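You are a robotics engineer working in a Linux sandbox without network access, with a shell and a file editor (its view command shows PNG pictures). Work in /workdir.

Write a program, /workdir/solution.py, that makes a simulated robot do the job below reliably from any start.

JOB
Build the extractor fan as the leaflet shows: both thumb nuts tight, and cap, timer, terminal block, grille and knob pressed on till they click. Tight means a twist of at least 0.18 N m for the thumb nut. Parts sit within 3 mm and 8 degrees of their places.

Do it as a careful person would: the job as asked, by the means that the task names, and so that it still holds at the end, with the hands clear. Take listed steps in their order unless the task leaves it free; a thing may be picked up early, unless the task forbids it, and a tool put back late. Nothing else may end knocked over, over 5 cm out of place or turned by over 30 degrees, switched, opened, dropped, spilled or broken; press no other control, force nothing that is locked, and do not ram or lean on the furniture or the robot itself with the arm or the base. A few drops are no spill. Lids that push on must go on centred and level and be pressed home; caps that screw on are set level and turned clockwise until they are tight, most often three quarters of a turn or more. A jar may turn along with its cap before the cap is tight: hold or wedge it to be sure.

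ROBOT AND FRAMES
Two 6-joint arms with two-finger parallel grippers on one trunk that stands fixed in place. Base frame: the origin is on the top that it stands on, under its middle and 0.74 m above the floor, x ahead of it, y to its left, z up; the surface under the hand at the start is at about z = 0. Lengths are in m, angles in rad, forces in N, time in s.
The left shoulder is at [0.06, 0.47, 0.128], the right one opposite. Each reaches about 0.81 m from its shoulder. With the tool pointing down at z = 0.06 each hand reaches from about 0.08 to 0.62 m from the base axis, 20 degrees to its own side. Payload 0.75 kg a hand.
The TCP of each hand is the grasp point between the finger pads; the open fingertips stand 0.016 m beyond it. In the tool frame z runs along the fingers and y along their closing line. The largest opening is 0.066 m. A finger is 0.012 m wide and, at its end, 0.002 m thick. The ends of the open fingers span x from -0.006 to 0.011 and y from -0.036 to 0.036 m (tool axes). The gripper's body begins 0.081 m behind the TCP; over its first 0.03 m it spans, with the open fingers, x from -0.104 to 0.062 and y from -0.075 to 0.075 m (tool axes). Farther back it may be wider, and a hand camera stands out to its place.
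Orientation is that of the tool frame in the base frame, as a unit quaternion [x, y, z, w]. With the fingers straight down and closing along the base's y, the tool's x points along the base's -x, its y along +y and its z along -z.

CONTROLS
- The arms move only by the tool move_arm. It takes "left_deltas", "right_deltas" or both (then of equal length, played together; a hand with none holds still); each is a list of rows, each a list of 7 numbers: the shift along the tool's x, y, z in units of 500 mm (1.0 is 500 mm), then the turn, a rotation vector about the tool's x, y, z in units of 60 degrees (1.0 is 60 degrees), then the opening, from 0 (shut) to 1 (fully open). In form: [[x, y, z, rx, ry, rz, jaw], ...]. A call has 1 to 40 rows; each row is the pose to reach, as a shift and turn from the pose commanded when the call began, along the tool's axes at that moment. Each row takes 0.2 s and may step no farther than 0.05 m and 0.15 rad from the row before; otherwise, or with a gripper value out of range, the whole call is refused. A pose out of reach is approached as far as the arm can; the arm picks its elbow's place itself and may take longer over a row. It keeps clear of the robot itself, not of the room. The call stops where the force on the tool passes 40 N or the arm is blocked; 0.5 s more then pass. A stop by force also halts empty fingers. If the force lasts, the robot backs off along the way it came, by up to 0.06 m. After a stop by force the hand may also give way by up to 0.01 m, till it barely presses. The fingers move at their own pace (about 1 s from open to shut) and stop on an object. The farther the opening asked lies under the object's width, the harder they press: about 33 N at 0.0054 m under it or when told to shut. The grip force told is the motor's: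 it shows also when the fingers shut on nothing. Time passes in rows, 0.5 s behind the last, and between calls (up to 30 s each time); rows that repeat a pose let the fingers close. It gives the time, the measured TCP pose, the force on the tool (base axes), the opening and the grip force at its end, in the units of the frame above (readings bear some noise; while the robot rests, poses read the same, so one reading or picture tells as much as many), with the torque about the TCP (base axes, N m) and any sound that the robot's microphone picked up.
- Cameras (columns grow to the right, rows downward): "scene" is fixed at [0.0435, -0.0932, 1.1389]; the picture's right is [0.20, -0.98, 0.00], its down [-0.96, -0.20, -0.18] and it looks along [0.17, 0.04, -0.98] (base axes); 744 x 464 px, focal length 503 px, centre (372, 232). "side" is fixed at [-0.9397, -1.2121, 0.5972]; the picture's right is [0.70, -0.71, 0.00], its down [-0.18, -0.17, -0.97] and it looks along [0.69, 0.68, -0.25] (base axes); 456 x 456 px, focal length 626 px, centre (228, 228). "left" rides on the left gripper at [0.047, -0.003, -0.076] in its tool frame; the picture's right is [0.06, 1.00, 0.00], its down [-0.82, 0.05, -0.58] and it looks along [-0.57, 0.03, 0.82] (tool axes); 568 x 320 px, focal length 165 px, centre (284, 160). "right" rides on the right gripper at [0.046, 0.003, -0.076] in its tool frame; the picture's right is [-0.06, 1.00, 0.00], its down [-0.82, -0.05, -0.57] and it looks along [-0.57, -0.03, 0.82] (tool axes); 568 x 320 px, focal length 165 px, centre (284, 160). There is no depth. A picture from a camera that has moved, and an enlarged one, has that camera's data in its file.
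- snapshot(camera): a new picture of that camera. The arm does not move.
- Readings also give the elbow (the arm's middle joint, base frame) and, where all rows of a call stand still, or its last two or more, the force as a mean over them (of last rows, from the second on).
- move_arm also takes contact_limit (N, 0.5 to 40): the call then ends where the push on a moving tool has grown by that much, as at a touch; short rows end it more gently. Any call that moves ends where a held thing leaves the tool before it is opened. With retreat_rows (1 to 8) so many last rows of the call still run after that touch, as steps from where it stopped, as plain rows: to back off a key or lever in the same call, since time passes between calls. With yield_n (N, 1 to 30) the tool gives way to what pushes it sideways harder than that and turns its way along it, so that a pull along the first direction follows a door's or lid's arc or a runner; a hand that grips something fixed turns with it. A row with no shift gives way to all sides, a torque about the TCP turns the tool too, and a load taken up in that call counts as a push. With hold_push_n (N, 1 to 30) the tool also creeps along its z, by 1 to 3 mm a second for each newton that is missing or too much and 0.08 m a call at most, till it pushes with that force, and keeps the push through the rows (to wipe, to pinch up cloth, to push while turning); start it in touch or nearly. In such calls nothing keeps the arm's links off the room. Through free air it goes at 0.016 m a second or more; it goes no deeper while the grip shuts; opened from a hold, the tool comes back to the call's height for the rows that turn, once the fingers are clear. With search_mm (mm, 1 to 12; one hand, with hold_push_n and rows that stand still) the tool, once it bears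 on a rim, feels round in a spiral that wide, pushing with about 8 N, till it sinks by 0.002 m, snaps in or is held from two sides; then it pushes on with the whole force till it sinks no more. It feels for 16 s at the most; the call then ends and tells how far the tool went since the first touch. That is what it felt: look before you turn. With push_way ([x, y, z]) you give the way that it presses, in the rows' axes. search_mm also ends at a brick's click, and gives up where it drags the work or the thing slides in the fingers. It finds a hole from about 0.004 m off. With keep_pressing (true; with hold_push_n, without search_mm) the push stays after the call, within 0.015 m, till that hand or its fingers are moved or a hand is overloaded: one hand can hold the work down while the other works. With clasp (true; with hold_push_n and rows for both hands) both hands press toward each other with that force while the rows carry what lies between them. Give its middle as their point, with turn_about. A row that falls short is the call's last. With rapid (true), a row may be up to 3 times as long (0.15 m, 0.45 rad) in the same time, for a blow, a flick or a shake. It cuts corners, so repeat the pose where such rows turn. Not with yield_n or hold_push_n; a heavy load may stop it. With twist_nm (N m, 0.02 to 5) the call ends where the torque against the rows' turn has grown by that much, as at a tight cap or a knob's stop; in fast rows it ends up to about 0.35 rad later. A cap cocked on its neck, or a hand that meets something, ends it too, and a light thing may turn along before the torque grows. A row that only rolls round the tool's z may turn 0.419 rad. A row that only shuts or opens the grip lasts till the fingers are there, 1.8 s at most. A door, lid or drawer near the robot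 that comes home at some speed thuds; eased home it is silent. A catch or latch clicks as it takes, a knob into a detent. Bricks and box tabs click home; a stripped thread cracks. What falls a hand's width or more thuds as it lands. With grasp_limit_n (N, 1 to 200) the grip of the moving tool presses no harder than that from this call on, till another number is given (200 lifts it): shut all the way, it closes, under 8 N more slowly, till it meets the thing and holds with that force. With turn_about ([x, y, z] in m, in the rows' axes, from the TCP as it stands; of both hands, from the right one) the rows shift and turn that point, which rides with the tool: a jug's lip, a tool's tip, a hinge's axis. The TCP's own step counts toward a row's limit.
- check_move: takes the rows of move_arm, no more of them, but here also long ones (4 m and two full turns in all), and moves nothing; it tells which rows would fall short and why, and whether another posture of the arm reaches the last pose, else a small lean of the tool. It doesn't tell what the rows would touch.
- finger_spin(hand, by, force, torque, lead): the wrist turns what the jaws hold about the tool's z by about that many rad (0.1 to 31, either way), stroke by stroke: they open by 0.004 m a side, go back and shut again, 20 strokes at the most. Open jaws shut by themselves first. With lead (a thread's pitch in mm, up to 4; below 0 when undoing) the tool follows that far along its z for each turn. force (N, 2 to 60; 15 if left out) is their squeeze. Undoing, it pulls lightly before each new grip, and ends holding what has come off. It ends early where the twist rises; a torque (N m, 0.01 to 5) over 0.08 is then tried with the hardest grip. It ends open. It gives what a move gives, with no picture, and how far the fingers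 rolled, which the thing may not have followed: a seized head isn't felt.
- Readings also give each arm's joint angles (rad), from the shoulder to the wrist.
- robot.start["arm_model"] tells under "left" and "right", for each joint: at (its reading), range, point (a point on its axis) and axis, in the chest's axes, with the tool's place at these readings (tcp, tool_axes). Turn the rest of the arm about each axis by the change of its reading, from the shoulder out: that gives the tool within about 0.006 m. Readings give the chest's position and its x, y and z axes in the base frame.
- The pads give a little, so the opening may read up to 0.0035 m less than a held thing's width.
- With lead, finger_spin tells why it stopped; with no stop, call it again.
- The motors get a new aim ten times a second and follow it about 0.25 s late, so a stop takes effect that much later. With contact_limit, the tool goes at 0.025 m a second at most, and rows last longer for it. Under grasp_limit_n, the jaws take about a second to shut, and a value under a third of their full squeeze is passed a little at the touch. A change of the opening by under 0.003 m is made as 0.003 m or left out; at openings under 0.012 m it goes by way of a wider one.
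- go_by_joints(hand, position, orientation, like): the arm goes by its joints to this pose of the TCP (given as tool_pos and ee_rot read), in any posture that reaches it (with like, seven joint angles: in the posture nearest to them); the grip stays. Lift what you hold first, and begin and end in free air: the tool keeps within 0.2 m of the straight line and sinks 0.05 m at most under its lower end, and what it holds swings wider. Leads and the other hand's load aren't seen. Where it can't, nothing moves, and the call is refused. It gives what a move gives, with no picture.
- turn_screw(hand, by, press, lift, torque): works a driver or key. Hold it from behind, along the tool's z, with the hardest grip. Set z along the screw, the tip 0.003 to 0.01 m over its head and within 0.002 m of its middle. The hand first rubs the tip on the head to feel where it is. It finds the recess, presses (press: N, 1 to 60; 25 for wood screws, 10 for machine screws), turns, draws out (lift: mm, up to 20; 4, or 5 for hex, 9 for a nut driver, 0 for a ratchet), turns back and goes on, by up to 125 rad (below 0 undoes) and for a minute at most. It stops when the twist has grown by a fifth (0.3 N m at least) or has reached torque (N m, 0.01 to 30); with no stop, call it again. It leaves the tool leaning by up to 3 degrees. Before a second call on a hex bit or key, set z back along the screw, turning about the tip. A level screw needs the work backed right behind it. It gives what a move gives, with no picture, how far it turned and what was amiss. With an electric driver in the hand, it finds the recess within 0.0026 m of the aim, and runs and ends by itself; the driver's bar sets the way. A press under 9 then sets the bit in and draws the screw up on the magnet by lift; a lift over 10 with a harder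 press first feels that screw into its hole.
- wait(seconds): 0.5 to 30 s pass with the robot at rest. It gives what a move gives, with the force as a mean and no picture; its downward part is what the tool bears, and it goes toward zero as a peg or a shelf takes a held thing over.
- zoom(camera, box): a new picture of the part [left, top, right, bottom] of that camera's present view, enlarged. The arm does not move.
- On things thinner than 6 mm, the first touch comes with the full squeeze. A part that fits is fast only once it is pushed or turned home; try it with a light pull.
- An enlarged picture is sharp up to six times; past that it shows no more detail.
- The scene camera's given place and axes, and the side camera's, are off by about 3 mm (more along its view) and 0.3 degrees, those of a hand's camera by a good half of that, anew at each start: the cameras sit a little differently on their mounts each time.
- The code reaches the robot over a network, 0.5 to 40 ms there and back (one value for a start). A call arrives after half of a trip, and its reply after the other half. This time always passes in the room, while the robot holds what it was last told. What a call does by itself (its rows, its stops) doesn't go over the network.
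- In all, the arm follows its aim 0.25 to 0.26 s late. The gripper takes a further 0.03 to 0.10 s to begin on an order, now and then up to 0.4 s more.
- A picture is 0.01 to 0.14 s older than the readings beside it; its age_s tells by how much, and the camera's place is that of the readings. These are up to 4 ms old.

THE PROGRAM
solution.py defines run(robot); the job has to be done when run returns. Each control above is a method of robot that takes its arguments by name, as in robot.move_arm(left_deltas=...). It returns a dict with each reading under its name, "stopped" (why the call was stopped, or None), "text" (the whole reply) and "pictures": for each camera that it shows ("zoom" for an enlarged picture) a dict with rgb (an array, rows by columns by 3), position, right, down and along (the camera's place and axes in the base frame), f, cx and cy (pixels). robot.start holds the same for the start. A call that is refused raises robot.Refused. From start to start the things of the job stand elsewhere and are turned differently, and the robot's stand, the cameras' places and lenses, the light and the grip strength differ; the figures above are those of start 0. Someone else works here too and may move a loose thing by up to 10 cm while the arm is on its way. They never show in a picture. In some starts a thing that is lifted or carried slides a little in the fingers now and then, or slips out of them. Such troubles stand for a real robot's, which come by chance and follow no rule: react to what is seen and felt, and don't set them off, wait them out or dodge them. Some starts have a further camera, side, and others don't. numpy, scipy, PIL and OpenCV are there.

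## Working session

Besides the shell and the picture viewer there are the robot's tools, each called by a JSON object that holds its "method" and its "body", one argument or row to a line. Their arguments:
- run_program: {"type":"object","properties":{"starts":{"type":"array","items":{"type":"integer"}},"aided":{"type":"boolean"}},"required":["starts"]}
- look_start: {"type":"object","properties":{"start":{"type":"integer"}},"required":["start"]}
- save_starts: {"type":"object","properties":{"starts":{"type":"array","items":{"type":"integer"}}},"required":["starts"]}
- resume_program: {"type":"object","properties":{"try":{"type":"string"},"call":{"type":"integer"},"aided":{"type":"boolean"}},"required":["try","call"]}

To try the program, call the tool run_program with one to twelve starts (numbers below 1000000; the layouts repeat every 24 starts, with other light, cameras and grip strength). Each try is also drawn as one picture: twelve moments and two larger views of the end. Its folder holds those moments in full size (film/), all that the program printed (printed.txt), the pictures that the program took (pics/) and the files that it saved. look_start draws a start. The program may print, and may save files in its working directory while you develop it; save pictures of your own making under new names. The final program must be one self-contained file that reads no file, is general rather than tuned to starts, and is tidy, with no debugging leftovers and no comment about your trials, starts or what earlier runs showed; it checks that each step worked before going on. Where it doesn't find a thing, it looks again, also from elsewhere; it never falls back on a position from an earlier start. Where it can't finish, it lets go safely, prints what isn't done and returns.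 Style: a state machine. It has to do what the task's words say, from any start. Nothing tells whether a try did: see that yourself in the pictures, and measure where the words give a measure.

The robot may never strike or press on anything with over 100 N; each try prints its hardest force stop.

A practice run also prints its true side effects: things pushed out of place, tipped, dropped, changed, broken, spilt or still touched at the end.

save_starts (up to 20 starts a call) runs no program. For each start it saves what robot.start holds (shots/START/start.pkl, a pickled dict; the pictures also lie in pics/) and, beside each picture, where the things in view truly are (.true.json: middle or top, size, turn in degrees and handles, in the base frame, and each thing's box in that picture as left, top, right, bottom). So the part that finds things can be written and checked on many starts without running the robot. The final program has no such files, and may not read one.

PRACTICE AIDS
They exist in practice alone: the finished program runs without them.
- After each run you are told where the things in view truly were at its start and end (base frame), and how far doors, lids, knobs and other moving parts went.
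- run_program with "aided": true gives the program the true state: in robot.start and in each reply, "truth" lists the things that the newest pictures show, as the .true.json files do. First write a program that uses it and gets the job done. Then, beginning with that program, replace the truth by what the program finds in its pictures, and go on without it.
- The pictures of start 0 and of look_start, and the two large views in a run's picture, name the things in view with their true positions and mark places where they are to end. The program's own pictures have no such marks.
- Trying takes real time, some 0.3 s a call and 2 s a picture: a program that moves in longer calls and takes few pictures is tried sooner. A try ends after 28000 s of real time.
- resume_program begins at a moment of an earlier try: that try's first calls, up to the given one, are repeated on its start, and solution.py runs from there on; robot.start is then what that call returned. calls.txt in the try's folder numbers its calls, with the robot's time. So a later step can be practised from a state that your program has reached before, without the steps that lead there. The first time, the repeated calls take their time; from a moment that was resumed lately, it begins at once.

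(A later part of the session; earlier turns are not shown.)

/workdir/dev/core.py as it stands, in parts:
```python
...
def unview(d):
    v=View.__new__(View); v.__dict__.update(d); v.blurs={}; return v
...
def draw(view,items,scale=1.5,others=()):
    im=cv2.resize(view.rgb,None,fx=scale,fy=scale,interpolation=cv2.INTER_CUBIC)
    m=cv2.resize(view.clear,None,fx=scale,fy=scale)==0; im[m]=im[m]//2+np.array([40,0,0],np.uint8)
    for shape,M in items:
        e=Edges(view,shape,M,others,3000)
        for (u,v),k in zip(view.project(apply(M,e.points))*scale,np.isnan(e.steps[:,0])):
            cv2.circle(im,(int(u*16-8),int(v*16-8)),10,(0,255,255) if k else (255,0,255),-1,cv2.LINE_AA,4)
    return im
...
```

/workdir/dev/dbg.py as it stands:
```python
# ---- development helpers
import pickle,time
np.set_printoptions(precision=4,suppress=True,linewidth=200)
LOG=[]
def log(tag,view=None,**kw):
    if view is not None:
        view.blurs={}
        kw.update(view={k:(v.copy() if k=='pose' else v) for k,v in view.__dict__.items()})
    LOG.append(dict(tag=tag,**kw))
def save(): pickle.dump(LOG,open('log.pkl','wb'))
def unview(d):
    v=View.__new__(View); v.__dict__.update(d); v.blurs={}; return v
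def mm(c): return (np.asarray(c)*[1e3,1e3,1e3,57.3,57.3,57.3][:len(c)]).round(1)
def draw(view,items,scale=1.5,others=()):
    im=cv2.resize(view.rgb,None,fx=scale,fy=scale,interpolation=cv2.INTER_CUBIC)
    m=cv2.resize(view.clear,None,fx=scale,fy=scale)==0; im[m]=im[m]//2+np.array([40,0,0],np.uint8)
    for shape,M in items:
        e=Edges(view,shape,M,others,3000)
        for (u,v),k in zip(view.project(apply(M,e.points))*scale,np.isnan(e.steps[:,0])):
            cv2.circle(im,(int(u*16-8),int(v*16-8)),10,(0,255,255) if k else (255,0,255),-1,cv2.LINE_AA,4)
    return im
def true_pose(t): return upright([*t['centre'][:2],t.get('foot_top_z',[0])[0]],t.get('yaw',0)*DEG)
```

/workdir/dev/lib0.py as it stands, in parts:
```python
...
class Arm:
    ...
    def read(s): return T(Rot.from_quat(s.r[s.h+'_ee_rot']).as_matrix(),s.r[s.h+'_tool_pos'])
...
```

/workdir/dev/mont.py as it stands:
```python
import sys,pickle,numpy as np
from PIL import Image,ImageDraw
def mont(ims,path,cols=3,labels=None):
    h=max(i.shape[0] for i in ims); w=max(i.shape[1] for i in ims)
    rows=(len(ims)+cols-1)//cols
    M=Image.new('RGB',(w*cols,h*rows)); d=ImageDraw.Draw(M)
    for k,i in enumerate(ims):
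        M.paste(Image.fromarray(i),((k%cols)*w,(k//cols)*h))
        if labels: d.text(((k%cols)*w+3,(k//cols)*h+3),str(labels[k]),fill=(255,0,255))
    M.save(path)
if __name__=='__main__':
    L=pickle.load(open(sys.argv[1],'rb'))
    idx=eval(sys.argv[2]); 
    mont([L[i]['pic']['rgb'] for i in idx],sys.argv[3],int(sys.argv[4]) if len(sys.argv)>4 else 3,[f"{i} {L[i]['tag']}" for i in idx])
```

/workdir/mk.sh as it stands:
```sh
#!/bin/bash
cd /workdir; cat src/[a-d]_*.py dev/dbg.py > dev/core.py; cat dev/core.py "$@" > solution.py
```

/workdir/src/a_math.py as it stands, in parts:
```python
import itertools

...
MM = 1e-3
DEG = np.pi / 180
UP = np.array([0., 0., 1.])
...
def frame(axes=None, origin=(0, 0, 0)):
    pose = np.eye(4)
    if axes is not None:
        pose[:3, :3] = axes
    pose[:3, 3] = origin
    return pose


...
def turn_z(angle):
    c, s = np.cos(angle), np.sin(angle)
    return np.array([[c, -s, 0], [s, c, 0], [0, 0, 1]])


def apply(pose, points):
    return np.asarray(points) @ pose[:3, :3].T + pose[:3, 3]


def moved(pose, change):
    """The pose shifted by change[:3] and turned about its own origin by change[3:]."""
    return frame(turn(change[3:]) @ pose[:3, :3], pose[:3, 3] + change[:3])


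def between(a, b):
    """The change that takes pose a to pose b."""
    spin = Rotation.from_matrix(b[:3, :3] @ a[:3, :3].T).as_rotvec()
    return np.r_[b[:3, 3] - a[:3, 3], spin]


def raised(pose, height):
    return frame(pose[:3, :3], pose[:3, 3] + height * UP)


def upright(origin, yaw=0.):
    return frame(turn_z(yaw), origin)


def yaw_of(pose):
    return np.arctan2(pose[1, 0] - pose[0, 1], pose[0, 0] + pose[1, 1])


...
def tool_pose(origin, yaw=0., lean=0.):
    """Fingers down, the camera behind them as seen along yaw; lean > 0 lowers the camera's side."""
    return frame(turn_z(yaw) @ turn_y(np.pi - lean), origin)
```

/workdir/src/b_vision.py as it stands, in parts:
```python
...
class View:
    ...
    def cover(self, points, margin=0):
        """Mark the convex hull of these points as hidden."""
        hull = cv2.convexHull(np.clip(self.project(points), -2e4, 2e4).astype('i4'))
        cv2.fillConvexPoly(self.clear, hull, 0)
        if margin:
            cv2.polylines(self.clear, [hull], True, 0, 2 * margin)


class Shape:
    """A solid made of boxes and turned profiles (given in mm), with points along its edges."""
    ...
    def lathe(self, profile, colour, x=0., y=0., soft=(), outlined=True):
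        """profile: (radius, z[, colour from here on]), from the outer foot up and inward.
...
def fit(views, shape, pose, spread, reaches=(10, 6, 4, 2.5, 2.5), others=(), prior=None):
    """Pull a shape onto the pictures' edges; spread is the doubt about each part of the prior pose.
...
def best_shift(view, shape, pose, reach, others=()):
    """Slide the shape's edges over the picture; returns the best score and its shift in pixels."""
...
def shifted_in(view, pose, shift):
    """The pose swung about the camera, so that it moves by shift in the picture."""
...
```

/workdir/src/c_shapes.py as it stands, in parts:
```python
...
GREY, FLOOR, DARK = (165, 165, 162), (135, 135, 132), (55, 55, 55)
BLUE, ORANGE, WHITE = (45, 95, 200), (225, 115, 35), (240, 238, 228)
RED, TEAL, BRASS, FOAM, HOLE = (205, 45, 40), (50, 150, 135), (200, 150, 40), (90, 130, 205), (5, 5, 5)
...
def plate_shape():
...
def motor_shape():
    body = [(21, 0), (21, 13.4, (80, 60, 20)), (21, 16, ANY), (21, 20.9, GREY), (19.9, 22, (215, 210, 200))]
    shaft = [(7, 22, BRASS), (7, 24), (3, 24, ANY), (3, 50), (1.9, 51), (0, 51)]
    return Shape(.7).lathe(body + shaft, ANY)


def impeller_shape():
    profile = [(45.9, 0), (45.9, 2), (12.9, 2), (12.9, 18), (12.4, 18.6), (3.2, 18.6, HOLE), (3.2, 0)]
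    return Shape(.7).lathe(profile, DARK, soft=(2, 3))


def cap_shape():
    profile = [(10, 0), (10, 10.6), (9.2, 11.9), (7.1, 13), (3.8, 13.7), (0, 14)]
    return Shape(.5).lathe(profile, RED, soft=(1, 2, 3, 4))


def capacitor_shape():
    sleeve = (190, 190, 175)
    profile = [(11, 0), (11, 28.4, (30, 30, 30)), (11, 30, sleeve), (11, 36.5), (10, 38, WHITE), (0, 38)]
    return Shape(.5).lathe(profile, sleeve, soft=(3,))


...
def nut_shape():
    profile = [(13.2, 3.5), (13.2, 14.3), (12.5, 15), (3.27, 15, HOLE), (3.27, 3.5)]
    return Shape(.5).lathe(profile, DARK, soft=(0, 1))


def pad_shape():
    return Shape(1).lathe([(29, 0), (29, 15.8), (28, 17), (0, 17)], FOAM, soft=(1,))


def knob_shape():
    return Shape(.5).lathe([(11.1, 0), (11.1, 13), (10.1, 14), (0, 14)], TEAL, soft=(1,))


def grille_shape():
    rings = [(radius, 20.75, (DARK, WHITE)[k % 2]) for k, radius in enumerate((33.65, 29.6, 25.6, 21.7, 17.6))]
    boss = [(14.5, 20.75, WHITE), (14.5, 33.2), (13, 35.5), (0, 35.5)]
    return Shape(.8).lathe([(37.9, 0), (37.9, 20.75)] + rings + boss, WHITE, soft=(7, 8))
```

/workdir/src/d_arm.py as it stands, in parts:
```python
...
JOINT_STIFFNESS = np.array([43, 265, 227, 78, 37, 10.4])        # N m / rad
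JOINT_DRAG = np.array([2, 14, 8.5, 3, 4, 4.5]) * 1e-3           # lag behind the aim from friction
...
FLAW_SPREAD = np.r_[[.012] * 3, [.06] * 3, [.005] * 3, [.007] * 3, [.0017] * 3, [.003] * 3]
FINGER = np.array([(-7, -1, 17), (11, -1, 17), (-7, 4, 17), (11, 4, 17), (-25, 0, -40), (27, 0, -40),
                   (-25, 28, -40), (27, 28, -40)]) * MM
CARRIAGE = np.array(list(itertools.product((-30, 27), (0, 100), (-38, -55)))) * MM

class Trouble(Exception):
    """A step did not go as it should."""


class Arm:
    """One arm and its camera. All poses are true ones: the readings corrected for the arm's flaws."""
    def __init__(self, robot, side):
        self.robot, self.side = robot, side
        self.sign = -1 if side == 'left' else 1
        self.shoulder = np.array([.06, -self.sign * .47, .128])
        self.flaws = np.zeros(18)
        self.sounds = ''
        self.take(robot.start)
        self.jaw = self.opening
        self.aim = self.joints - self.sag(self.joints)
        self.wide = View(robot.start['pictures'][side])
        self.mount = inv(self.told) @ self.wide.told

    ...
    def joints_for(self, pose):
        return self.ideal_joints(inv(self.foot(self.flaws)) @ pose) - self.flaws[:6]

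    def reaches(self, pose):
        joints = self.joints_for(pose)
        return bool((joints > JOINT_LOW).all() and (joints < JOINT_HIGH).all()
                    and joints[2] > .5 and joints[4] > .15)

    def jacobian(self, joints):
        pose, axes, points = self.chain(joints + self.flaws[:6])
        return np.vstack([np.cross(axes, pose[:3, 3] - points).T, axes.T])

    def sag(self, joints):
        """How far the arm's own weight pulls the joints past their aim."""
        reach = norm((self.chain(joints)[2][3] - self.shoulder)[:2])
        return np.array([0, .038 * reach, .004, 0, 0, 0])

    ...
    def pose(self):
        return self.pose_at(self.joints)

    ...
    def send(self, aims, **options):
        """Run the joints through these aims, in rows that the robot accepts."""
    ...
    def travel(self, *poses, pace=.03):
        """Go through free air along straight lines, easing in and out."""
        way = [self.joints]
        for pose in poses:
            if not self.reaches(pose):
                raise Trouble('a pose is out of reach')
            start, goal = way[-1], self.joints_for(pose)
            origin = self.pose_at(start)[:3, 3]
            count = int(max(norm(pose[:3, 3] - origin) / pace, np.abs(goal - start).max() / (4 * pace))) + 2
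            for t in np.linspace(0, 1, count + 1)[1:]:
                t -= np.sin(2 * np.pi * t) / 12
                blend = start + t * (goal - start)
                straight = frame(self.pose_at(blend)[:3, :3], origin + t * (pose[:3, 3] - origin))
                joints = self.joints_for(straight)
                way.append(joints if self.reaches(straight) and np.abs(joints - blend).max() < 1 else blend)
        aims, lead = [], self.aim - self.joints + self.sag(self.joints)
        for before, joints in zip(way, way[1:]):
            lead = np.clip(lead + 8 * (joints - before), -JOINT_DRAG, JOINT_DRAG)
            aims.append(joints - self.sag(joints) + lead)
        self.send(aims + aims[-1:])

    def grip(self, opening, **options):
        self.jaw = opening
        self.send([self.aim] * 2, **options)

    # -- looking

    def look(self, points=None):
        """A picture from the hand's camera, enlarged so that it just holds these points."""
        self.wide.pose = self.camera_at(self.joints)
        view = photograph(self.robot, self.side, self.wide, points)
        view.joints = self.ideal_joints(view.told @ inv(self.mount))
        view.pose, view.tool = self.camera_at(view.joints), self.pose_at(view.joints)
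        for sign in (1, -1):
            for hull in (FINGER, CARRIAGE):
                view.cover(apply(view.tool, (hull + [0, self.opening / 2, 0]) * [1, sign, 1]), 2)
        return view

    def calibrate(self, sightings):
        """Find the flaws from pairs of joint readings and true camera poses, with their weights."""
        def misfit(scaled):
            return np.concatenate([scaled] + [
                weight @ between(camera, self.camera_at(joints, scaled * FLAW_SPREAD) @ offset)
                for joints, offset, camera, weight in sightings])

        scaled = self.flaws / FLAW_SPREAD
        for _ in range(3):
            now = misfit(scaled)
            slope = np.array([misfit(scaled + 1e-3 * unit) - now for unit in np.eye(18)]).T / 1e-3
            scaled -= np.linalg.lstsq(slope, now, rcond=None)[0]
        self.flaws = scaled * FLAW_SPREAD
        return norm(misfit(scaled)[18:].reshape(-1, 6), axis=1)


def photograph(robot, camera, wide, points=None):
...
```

View /tmp/a.png

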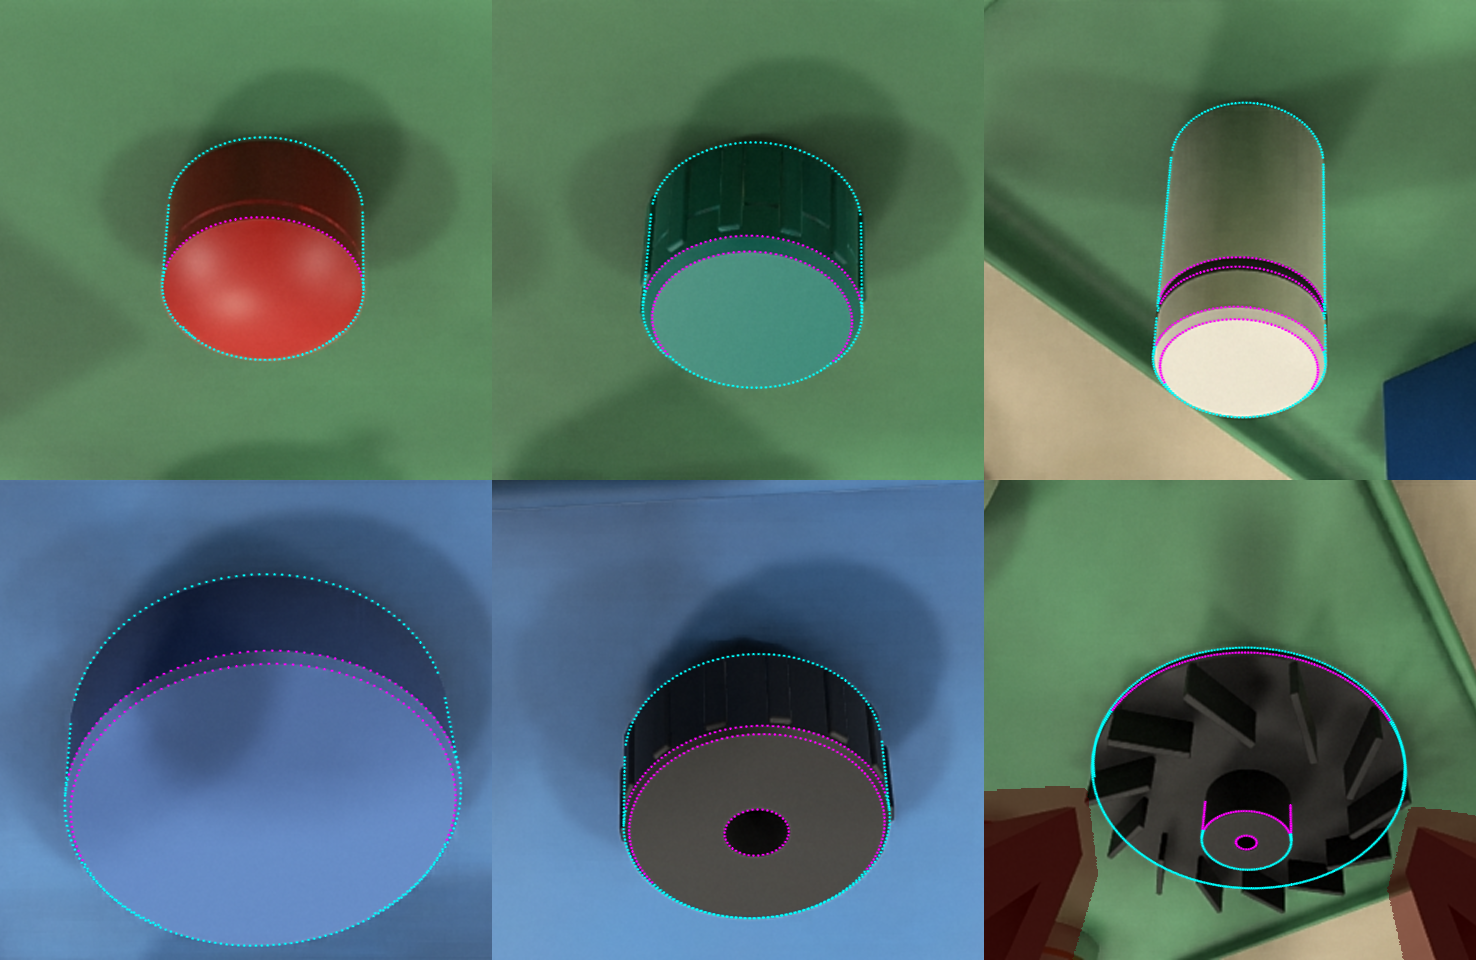

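```bash
cd /workdir; python - <<'E'
p='src/c_shapes.py'; s=open(p).read()
s=s.replace("""    profile = [(45.9, 0), (45.9, 2), (12.9, 2), (12.9, 18), (12.4, 18.6), (3.2, 18.6, HOLE), (3.2, 0)]
    return Shape(.7).lathe(profile, DARK, soft=(2, 3))""","""    profile = [(45.9, 0), (45.9, 2), (12.9, 2), (12.9, 18.5), (3.1, 18.5, HOLE), (3.1, 0)]
    return Shape(.7).lathe(profile, DARK, soft=(2,))""")
s=s.replace("""    profile = [(10, 0), (10, 10.6), (9.2, 11.9), (7.1, 13), (3.8, 13.7), (0, 14)]
    return Shape(.5).lathe(profile, RED, soft=(1, 2, 3, 4))""","""    profile = [(10, 0), (10, 10.9, RED), (9.2, 12), (7.1, 12.9), (3.8, 13.6), (0, 13.8)]
    return Shape(.5).lathe(profile, (130, 25, 20), soft=(2, 3, 4))""")
s=s.replace("""(11, 36.5), (10, 38, WHITE), (0, 38)]
    return Shape(.5).lathe(profile, sleeve, soft=(3,))""","""(11, 36.7), (10, 37.8, WHITE), (0, 37.8)]
    return Shape(.5).lathe(profile, sleeve)""")
s=s.replace("""    profile = [(13.2, 3.5), (13.2, 14.3), (12.5, 15), (3.27, 15, HOLE), (3.27, 3.5)]
    return Shape(.5).lathe(profile, DARK, soft=(0, 1))""","""    profile = [(13.5, 4.5), (13.5, 14.5), (13, 15, (75, 75, 72)), (3.27, 15, HOLE), (3.27, 4.5)]
    return Shape(.5).lathe(profile, (40, 40, 40))""")
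s=s.replace("(0, 17)], FOAM, soft=(1,))","(0, 17)], FOAM)")
s=s.replace("[(11.1, 0), (11.1, 13), (10.1, 14), (0, 14)], TEAL, soft=(1,))","[(11, 0), (11, 13), (10, 14), (0, 14)], TEAL)")
s=s.replace("WHITE, soft=(7, 8))","WHITE, soft=(7,))")
s+='''

def tray_shape(colour):
    shape = Shape(3).box(0, 0, 246, 246, 0, 4, colour, edges='')
    for sign in (1, -1):
        shape.box(sign * 123, 0, 4, 250, 0, 12, colour, edges='ridge')
        shape.box(0, sign * 123, 250, 4, 0, 12, colour, edges='ridge')
    return shape
'''
open(p,'w').write(s)

p='src/d_arm.py'; s=open(p).read()
a=s.index("FINGER = np"); b=s.index("class Trouble")
s=s[:a]+'''PADS = np.array([3.5, 0, 10]) * MM                              # where the fingers pinch, in the tool's frame
TIP_BELOW_PADS = 6 * MM
# A finger's cross-sections: z, from x, to x, and from y, to y beyond half the opening (mm).
FINGER = np.array([(16, -1.5, 9.5, -.3, 2), (0, -6.5, 12, .5, 6.5), (-20, -15, 16.5, 2.5, 16.5),
                   (-37, -22, 20.5, 4, 23), (-52, -28.5, 30, 5.5, 26), (-74, -24, 24, 6, 28)])
# The rail, the brackets and the cameras, with a margin: ranges of x, y and z (mm).
HAND_BLOCKS = (((-32, 32), (-80, 80), (-110, -70)), ((32, 66), (-36, 36), (-95, -69)),
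               ((-60, -32), (-36, 36), (-110, -78)), ((-119, -60), (-36, 36), (-140, -91)))


def hand_at(point, yaw=0., lean=0.):
    """The tool's pose that puts the pads at this point."""
    return tool_pose(point, yaw, lean) @ frame(None, -PADS)


def finger_points(sections, opening, across=2):
    return np.array([(x, y + opening / 2 / MM, z) for z, x0, x1, y0, y1 in sections
                     for x in np.linspace(x0, x1, across) for y in (y0, y1)]) * MM


@functools.cache
def hand_points(opening):
    """Points all over the hand's surface."""
    finger = finger_points(np.vstack([np.linspace(a, b, 4) for a, b in zip(FINGER, FINGER[1:])]), opening, 4)
    blocks = [np.array(list(itertools.product(*(np.linspace(a, b, (b - a) // 14 + 2) for a, b in block)))) * MM
              for block in HAND_BLOCKS]
    return np.vstack([finger, finger * [1, -1, 1], *blocks])


'''+s[b:]
s=s.replace("""            for hull in (FINGER, CARRIAGE):
                view.cover(apply(view.tool, (hull + [0, self.opening / 2, 0]) * [1, sign, 1]), 2)
""","""            for k in range(len(FINGER) - 1):
                hull = finger_points(FINGER[k:k + 2] + [0, -1.5, 1.5, -.7, 1.5], self.opening)
                view.cover(apply(view.tool, hull * [1, sign, 1]), 2)
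""")
s=s.replace("""        self.aim = self.joints - self.sag(self.joints)
        self.wide""","""        self.aim = self.joints - self.sag(self.joints)
        self.heading = np.zeros(6)
        self.wide""")
s=s.replace("""        self.send(aims + aims[-1:])

    def grip""","""        self.send(aims + aims[-1:])
        self.heading = lead / JOINT_DRAG

    def creep(self, pose, pace=.002):
        \"\"\"Go a short way from where the tool is, allowing for the friction in the joints.\"\"\"
        change = self.joints_for(pose) - self.joints
        heading = np.where(np.abs(change) > 8e-4, np.sign(change), self.heading)
        start = self.aim + .7 * (heading - self.heading) * JOINT_DRAG
        count = int(norm(pose[:3, 3] - self.pose[:3, 3]) / pace) + 1
        self.heading = heading
        self.send([start + change * t for t in (*np.linspace(0, 1, count + 1)[1:], 1)])

    def settle(self, pose, tolerance=.5 * MM, tries=4):
        \"\"\"Come down to a pose from above, and correct until the tool is right over it.\"\"\"
        if self.pose[2, 3] > pose[2, 3] + .012:
            self.travel(raised(pose, .008), pace=.012)
        self.creep(raised(pose, .004))
        for _ in range(tries):
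            self.creep(frame(pose[:3, :3], [*pose[:2, 3], min(pose[2, 3], self.pose[2, 3] + .001)]))
            if norm((self.pose - pose)[:2, 3]) < tolerance:
                break

    def push(self, depth, force, pace=.002):
        \"\"\"Go straight down by depth, then bear down with this force.\"\"\"
        start, lead = self.pose, self.aim - self.joints
        down = self.joints_for(raised(start, -MM)) - self.joints
        heading = np.where(np.abs(down) > 4e-4, np.sign(down), self.heading)
        lead = lead + .7 * (heading - self.heading) * JOINT_DRAG
        self.heading = heading
        aims = [self.joints_for(raised(start, -d)) + lead for d in np.linspace(0, depth, int(depth / pace) + 2)[1:]]
        give = -self.jacobian(self.joints)[2] / JOINT_STIFFNESS
        aims += [aims[-1] + give * f for f in np.linspace(0, force, int(force / 3) + 2)[1:]]
        self.send(aims + aims[-1:])

    def grip""")
open(p,'w').write(s)
p='src/a_math.py'; s=open(p).read()
s=s.replace("import itertools","import functools\nimport itertools")
open(p,'w').write(s)
E
cat > dev/e6.py <<'E'
def calib(arm,plate,views):
    S=[]
    for k,(yaw,lean,z,back) in enumerate(views):
        for pull in np.arange(0,.2,.02):
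            c=plate[:3,3]; d=c-arm.shoulder; a=np.arctan2(d[1],d[0])
            p=c-turn_z(a+yaw*DEG)[:,0]*back-turn_z(a)[:,0]*pull+z*UP
            P=tool_pose(p,a+yaw*DEG,lean*DEG)
            if arm.reaches(raised(P,.02)): break
        arm.travel(P)
        v=arm.look(apply(plate,BOX*(1.2 if k<2 else 1)))
        M=plate
        if k<3:
            best=max(((*best_shift(v,PLATE,M,45 if k==0 else 25),M) for M in [moved(plate,np.array([0,0,dz,0,0,a])) for a in((-.1,-.05,0,.05,.1) if k==0 else(0,)) for dz in(-.012,0,.012)]),key=lambda x:x[0])
            M=shifted_in(v,best[2],best[1])
        M,sc,C=fit([v],PLATE,M,[.02]*3+[.1]*3,(8,6,4,2.5,2.5))
        W=inv(np.linalg.cholesky(C+np.diag(np.square([.0003]*3+[.0025]*3))))
        S.append((v.joints,inv(v.pose)@M,plate,W)); r=arm.calibrate(S)
    print(arm.side,r.round(1))
PLATE=plate_shape()
BOX=np.array(list(itertools.product((-.11,.11),(-.09,.09),(0,.03))))
def run(robot):
    try: main(robot)
    finally: save()
def seeplate(A,plate,others=()):
    v=A.look(apply(plate,BOX)); M,sc,C=fit([v],PLATE,plate,[.005]*3+[.01,.01,.05],others=others); log('plate',v,M=M); print('plate %.2f'%sc,mm(between(plate,M))); return M
def main(robot):
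    A=Arm(robot,'left')
    tr={t['name']:true_pose(t) for t in robot.start['truth']}
    plate=tr['fan back plate']
    V=[(0,0,.2,.03),(60,0,.17,.02),(130,0,.16,.02),(60,25,.16,.1),(0,-20,.15,-.04),(-60,20,.16,.09),(-130,0,.16,.02)]
    calib(A,plate,V)
    goal=upright([.275,.095,0],np.pi)
    gs=[hand_at([.0283,-.001,.028],(86+s)*DEG) for s in(0,180)]
    g=min(gs,key=lambda g:max(abs(A.joints_for(plate@g)[5]),abs(A.joints_for(goal@g)[5])))
    print([A.joints_for(p@g).round(2) for p in(plate,goal)])
    A.jaw=.022
    A.travel(raised(plate@g,.1),raised(plate@g,.05)); plate=seeplate(A,plate)
    A.settle(plate@g,1*MM); print(mm(between(plate@g,A.pose))); A.grip(0); print(A.reply['text'])
    held=inv(A.pose)@plate; f0=np.array(A.reply['left_contact_force'])
    A.travel(raised(A.pose,.03),pace=.01); seeplate(A,A.pose@held); print(A.reply['text'])
    A.travel(raised(goal@inv(held),.03),pace=.015); M=seeplate(A,A.pose@held); held=inv(A.pose)@M
    A.travel(raised(goal@inv(held),.008)); A.creep(goal@inv(held)); A.push(.001,1); print(mm(between(goal,A.pose@held)))
    A.grip(.022); A.travel(raised(A.pose,.1)); plate=seeplate(A,goal)
    plate=upright([*plate[:2,3],0],yaw_of(plate))
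    pickle.dump((A.flaws,plate),open('state.pkl','wb'))
    # motor
    S=motor_shape(); M=tr['fan motor']; A.jaw=.056
    yaw=-.3; G=lambda M:hand_at(M[:3,3]+.016*UP,yaw)
    A.travel(raised(A.pose,.02),raised(G(M),.12),raised(G(M),.05))
    box=lambda M,r,h:apply(M,np.array(list(itertools.product((-r,r),(-r,r),(0,h)))))
    v=A.look(box(M,.03,.05)); M2,sc,C=fit([v],S,M,[.005,.005,.001,.003,.003,.01]); print('motor %.2f'%sc,mm(between(M,M2))); M=M2; log('motor',v,M=M)
    A.settle(G(M),1*MM); print(mm(between(G(M),A.pose))); A.grip(0); print(A.opening,mm(between(G(M),A.pose))); held=inv(A.pose)@M
    A.travel(raised(A.pose,.12))
    v=A.look(box(A.pose@held,.03,.05)); M2,sc,C=fit([v],S,v.tool@held,[.003,.003,.001,.005,.005,.01]); held=inv(v.tool)@M2; print('held %.2f'%sc,mm(held[:3,3])); log('held',v,M=M2)
    seat=lambda:upright(apply(plate,np.array([-24,0,6])*MM),yaw_of(M)-.8)
    A.travel(raised(seat()@inv(held),.12),raised(seat()@inv(held),.025))
    plate=seeplate(A,plate,[(S,A.pose@held)])
    v=A.look(box(A.pose@held,.03,.05)); M2,sc,C=fit([v],S,v.tool@held,[.003,.003,.001,.005,.005,.01]); held=inv(v.tool)@M2; print('held %.2f'%sc,mm(held[:3,3])); log('held',v,M=M2)
    for off in (0,1,2,-1.5):
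        T=moved(seat(),np.array([off*MM,0,0,0,0,0]))@inv(held)
        A.settle(raised(T,.0095)); print(off,'over',mm(between(seat(),A.pose@held)))
        A.push(A.pose[2,3]-T[2,3],3); print('in',mm(between(seat(),A.pose@held)),A.reply['left_contact_force'])
        A.travel(raised(A.pose,.025),pace=.005); plate=seeplate(A,plate,[(S,A.pose@held)])
    T=seat()@inv(held); A.settle(raised(T,.0095)); A.push(A.pose[2,3]-T[2,3],3); print('in',mm(between(seat(),A.pose@held)))
    A.grip(.056); A.travel(raised(A.pose,.1))
E
sed -i '/^PLATE=/d;/^BOX=/d' dev/dbg.py; ./mk.sh dev/e6.py; python -c "import solution"
```

```text
(no output)
```

{"method": "run_program", "body": {
  "starts": [0],
  "aided": true
}}

```text
start 0: the program ran to its end; ended at 134 s after 84 calls; force stops 0; side effects: none; picture: runs/012_start0/film.png
truly, at the start (base frame, m): fan back plate middle [0.322, 0.075, 0.04], turned 5.0 degrees; fan motor middle [0.426, 0.293, 0.03], turned 31.0 degrees; impeller middle [0.403, 0.413, 0.014], turned -90.0 degrees; capacitor middle [0.168, 0.257, 0.019], turned 132.0 degrees; fan hood middle [0.396, -0.184, 0.047], turned -95.0 degrees; filter pad middle [0.249, -0.237, 0.013], turned -95.0 degrees; spinner cap middle [0.33, 0.251, 0.011], turned 60.0 degrees; timer module middle [0.315, 0.317, 0.017], turned -70.0 degrees; terminal block middle [0.258, 0.25, 0.012], turned -20.0 degrees; thumb nut middle [0.15, -0.171, 0.008], turned 99.0 degrees; thumb nut middle [0.224, -0.176, 0.012], turned -31.0 degrees; round grille middle [0.279, 0.421, 0.022], turned -90.0 degrees; timer knob middle [0.196, 0.423, 0.007], turned 125.0 degrees; purple face cloth middle [0.347, -0.433, 0.018], its own corners [[0.353, -0.424, 0.003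], [0.462, -0.379, 0.003], [0.301, -0.505, 0.003], [0.203, -0.389, 0.004]], 34% lying open; bathroom cleaner spray middle [0.437, -0.722, 0.25], turned -8.0 degrees; green parts tray middle [0.345, 0.355, 0.006], turned -90.0 degrees
truly, at the end (base frame, m): fan back plate middle [0.276, 0.094, 0.04], turned -179.0 degrees; fan motor middle [0.3, 0.094, 0.031], turned -15.0 degrees; impeller middle [0.403, 0.413, 0.014], turned -90.0 degrees; capacitor middle [0.168, 0.257, 0.019], turned 132.0 degrees; fan hood middle [0.396, -0.184, 0.047], turned -95.0 degrees; filter pad middle [0.249, -0.237, 0.013], turned -95.0 degrees; timer module middle [0.315, 0.317, 0.017], turned -159.0 degrees; terminal block middle [0.265, 0.257, 0.012], turned -8.0 degrees; thumb nut middle [0.15, -0.171, 0.008], turned 99.0 degrees; thumb nut middle [0.224, -0.176, 0.012], turned -31.0 degrees; round grille middle [0.279, 0.421, 0.022], turned -90.0 degrees; timer knob middle [0.196, 0.423, 0.007], turned 125.0 degrees; purple face cloth middle [0.347, -0.433, 0.018], its own corners [[0.353, -0.424, 0.003], [0.462, -0.379, 0.003], [0.301, -0.505, 0.003], [0.203, -0.389, 0.004]], 34% lying open; bathroom cleaner spray middle [0.437, -0.722, 0.25], turned -8.0 degrees; sanitiser spray middle [0.308, -0.731, 0.25], turned -5.0 degrees; green parts tray middle [0.345, 0.355, 0.006], turned -90.0 degrees
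eft_contact_force: [8.1, -10.0, 0.0]
left_mean force: [7.85, -10.41, -0.54]
left_torque: [0.24, 0.11, 0.06]
left_opening: 0.0025
left_finger_force: 33.1
left_joint angles: [0.925, 0.569, 0.0, 1.384, -0.012, 1.225, 2.461]
left_elbow: [0.1871, 0.3007, 0.3488]
right_tool_pos: [0.3956, -0.4689, 0.2032]
right_ee_rot: [-0.002, 1.0, 0.002, -0.006]
right_contact_force: [0.2, -0.1, -0.5]
right_mean force: [-0.34, -0.01, 0.14]
right_torque: [-0.03, 0.04, 0.0]
right_opening: 0.066
right_finger_force: 0.1
right_joint angles: [0.0, -0.066, 0.0, 1.733, 0.003, 1.489, -0.003]
right_elbow: [0.099, -0.4699, 0.4311]
left joints allow a turn about the tool's z of: [5.411, -0.524]
chest position: [-0.0, -0.0, 0.1282]
chest axes: [[1.0, 0.0, 0.0], [0.0, 1.0, 0.0], [0.0, 0.0, 1.0]]
plate 0.69 [-0.6  0.3 -0.2 -0.1 -0.  -0.1]
t: 49.5
left_tool_pos: [0.3512, 0.0858, 0.0624]
left_ee_rot: [-0.692, 0.721, 0.026, 0.009]
left_contact_force: [0.8, -0.6, -8.2]
left_torque: [-0.2, -0.22, 0.01]
left_opening: 0.0025
left_finger_force: 33.4
left_joint angles: [0.927, 0.548, 0.0, 1.333, -0.012, 1.314, 2.459]
left_elbow: [0.184, 0.3042, 0.3529]
right_tool_pos: [0.3956, -0.4689, 0.2032]
right_ee_rot: [-0.002, 1.0, 0.002, -0.006]
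right_contact_force: [-0.6, -0.4, 0.0]
right_torque: [0.0, 0.02, -0.02]
right_opening: 0.066
right_finger_force: 0.1
right_joint angles: [0.0, -0.066, 0.0, 1.733, 0.003, 1.489, -0.003]
right_elbow: [0.099, -0.4699, 0.4311]
left joints allow a turn about the tool's z of: [5.411, -0.524]
chest position: [-0.0, -0.0, 0.1282]
chest axes: [[1.0, 0.0, 0.0], [0.0, 1.0, 0.0], [0.0, 0.0, 1.0]]
plate 0.70 [ 0.7  0.5 -7.   0.2  0.2  0. ]
[ 0.6 -1.4 -0.2 -0.1 -0.   0.2]
plate 0.67 [ 1.  -1.6  0.1 -0.   0.2  0.2]
motor 0.59 [ 1.2 -0.3  0.6 -0.  -0.1  0. ]
[ 0.8  0.  -0.1 -0.4 -0.2 -0.1]
0.041 [ 0.3  0.3 -1.1 -0.3  0.  -0.2]
held 0.50 [ 3.6 -0.1 25.5]
plate 0.57 [-0.4 -0.3  0.  -0.   0.  -0. ]
held 0.55 [ 3.7 -0.  25.4]
0 over [ 0.4  0.3  9.6  0.1 -0.1  0.1]
in [ 0.   0.  -0.5 -0.1 -0.1  0.2] [2.1, -2.7, 9.7]
plate 0.57 [-0.1  0.5 -0.3  0.   0.   0.1]
1 over [ 0.5  0.7  6.8  0.2  0.1 -0.1]
in [ 0.4  0.1  0.5 -0.3 -0.  -0.1] [0.4, -1.7, 1.8]
plate 0.56 [ 0.3  0.2  0.1  0.  -0.   0. ]
2 over [ 2.3 -0.3 10.2 -0.1 -0.1 -0.2]
in [ 3.4 -1.9  7.2 -0.8 -0.8 -0.2] [1.4, -2.0, 17.7]
plate 0.58 [-0.2 -0.  -0.2 -0.1  0.  -0. ]
-1.5 over [-1.3  0.4  8.7  0.1  0.  -0.2]
in [-0.4  0.3 -0.2 -0.4  0.  -0.3] [-0.2, 0.2, 4.6]
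plate 0.57 [ 0.   0.1  0.1  0.1 -0.1  0.1]
in [-0.4  0.4  1.4 -0.1 -0.1  0.1]
```

View /workdir/runs/012_start0/film.png

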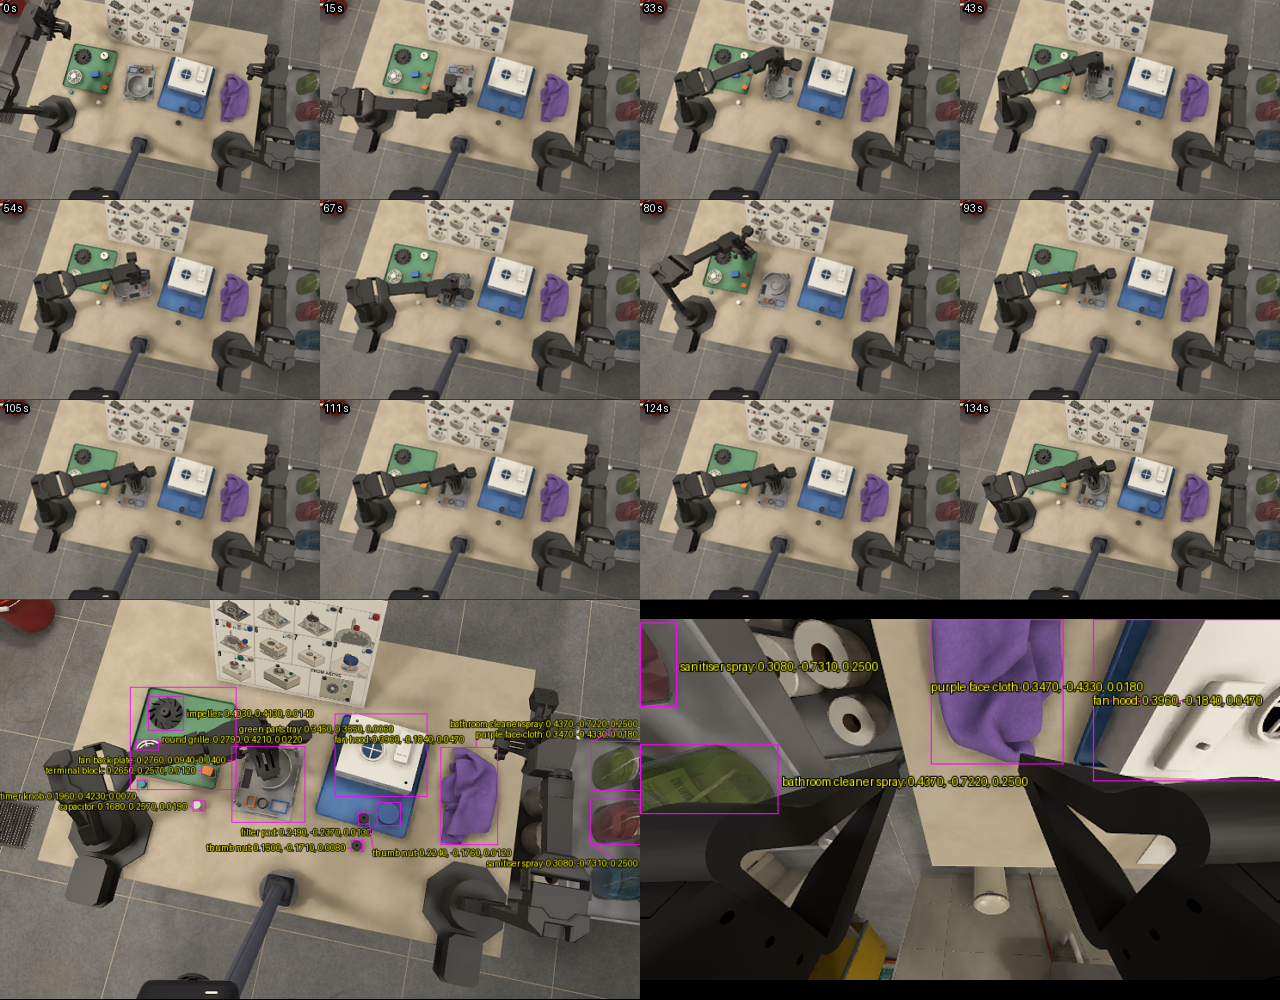

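```bash
cd /workdir/runs/012_start0; head -8 printed.txt; ls film; cd ../../dev; python -c "
from core import *
from mont import mont
L=pickle.load(open('../runs/012_start0/log.pkl','rb'))
P=plate_shape(); S=motor_shape()
mont([draw(unview(l['view']),[(P if l['tag']=='plate' else S,l['M'])],1.3) for l in [L[i] for i in (0,2,4,5,6,7)]],'/tmp/a.png',2)
"
```

```text
left [0.5 0.8 0.5 0.6 0.6 0.7 0.4]
[array([ 0.92,  0.57,  1.38, -0.01,  1.23,  2.46]), array([ 1.1 ,  0.37,  1.71, -0.01,  1.09, -0.59])]
plate 0.66 [ 0.2 -0.2  0.1  0.1  0.1  0. ]
[-0.7  0.6  0.   0.2  0.  -0.1]
t: 47.7
left_tool_pos: [0.3523, 0.0855, 0.0372]
left_ee_rot: [-0.693, 0.721, 0.018, 0.008]
left_contact_force: [8.1, -10.0, 0.0]
00_0s.png
01_15s.png
02_33s.png
03_43s.png
04_54s.png
05_67s.png
06_80s.png
07_93s.png
08_105s.png
09_111s.png
10_124s.png
11_134s.png
```

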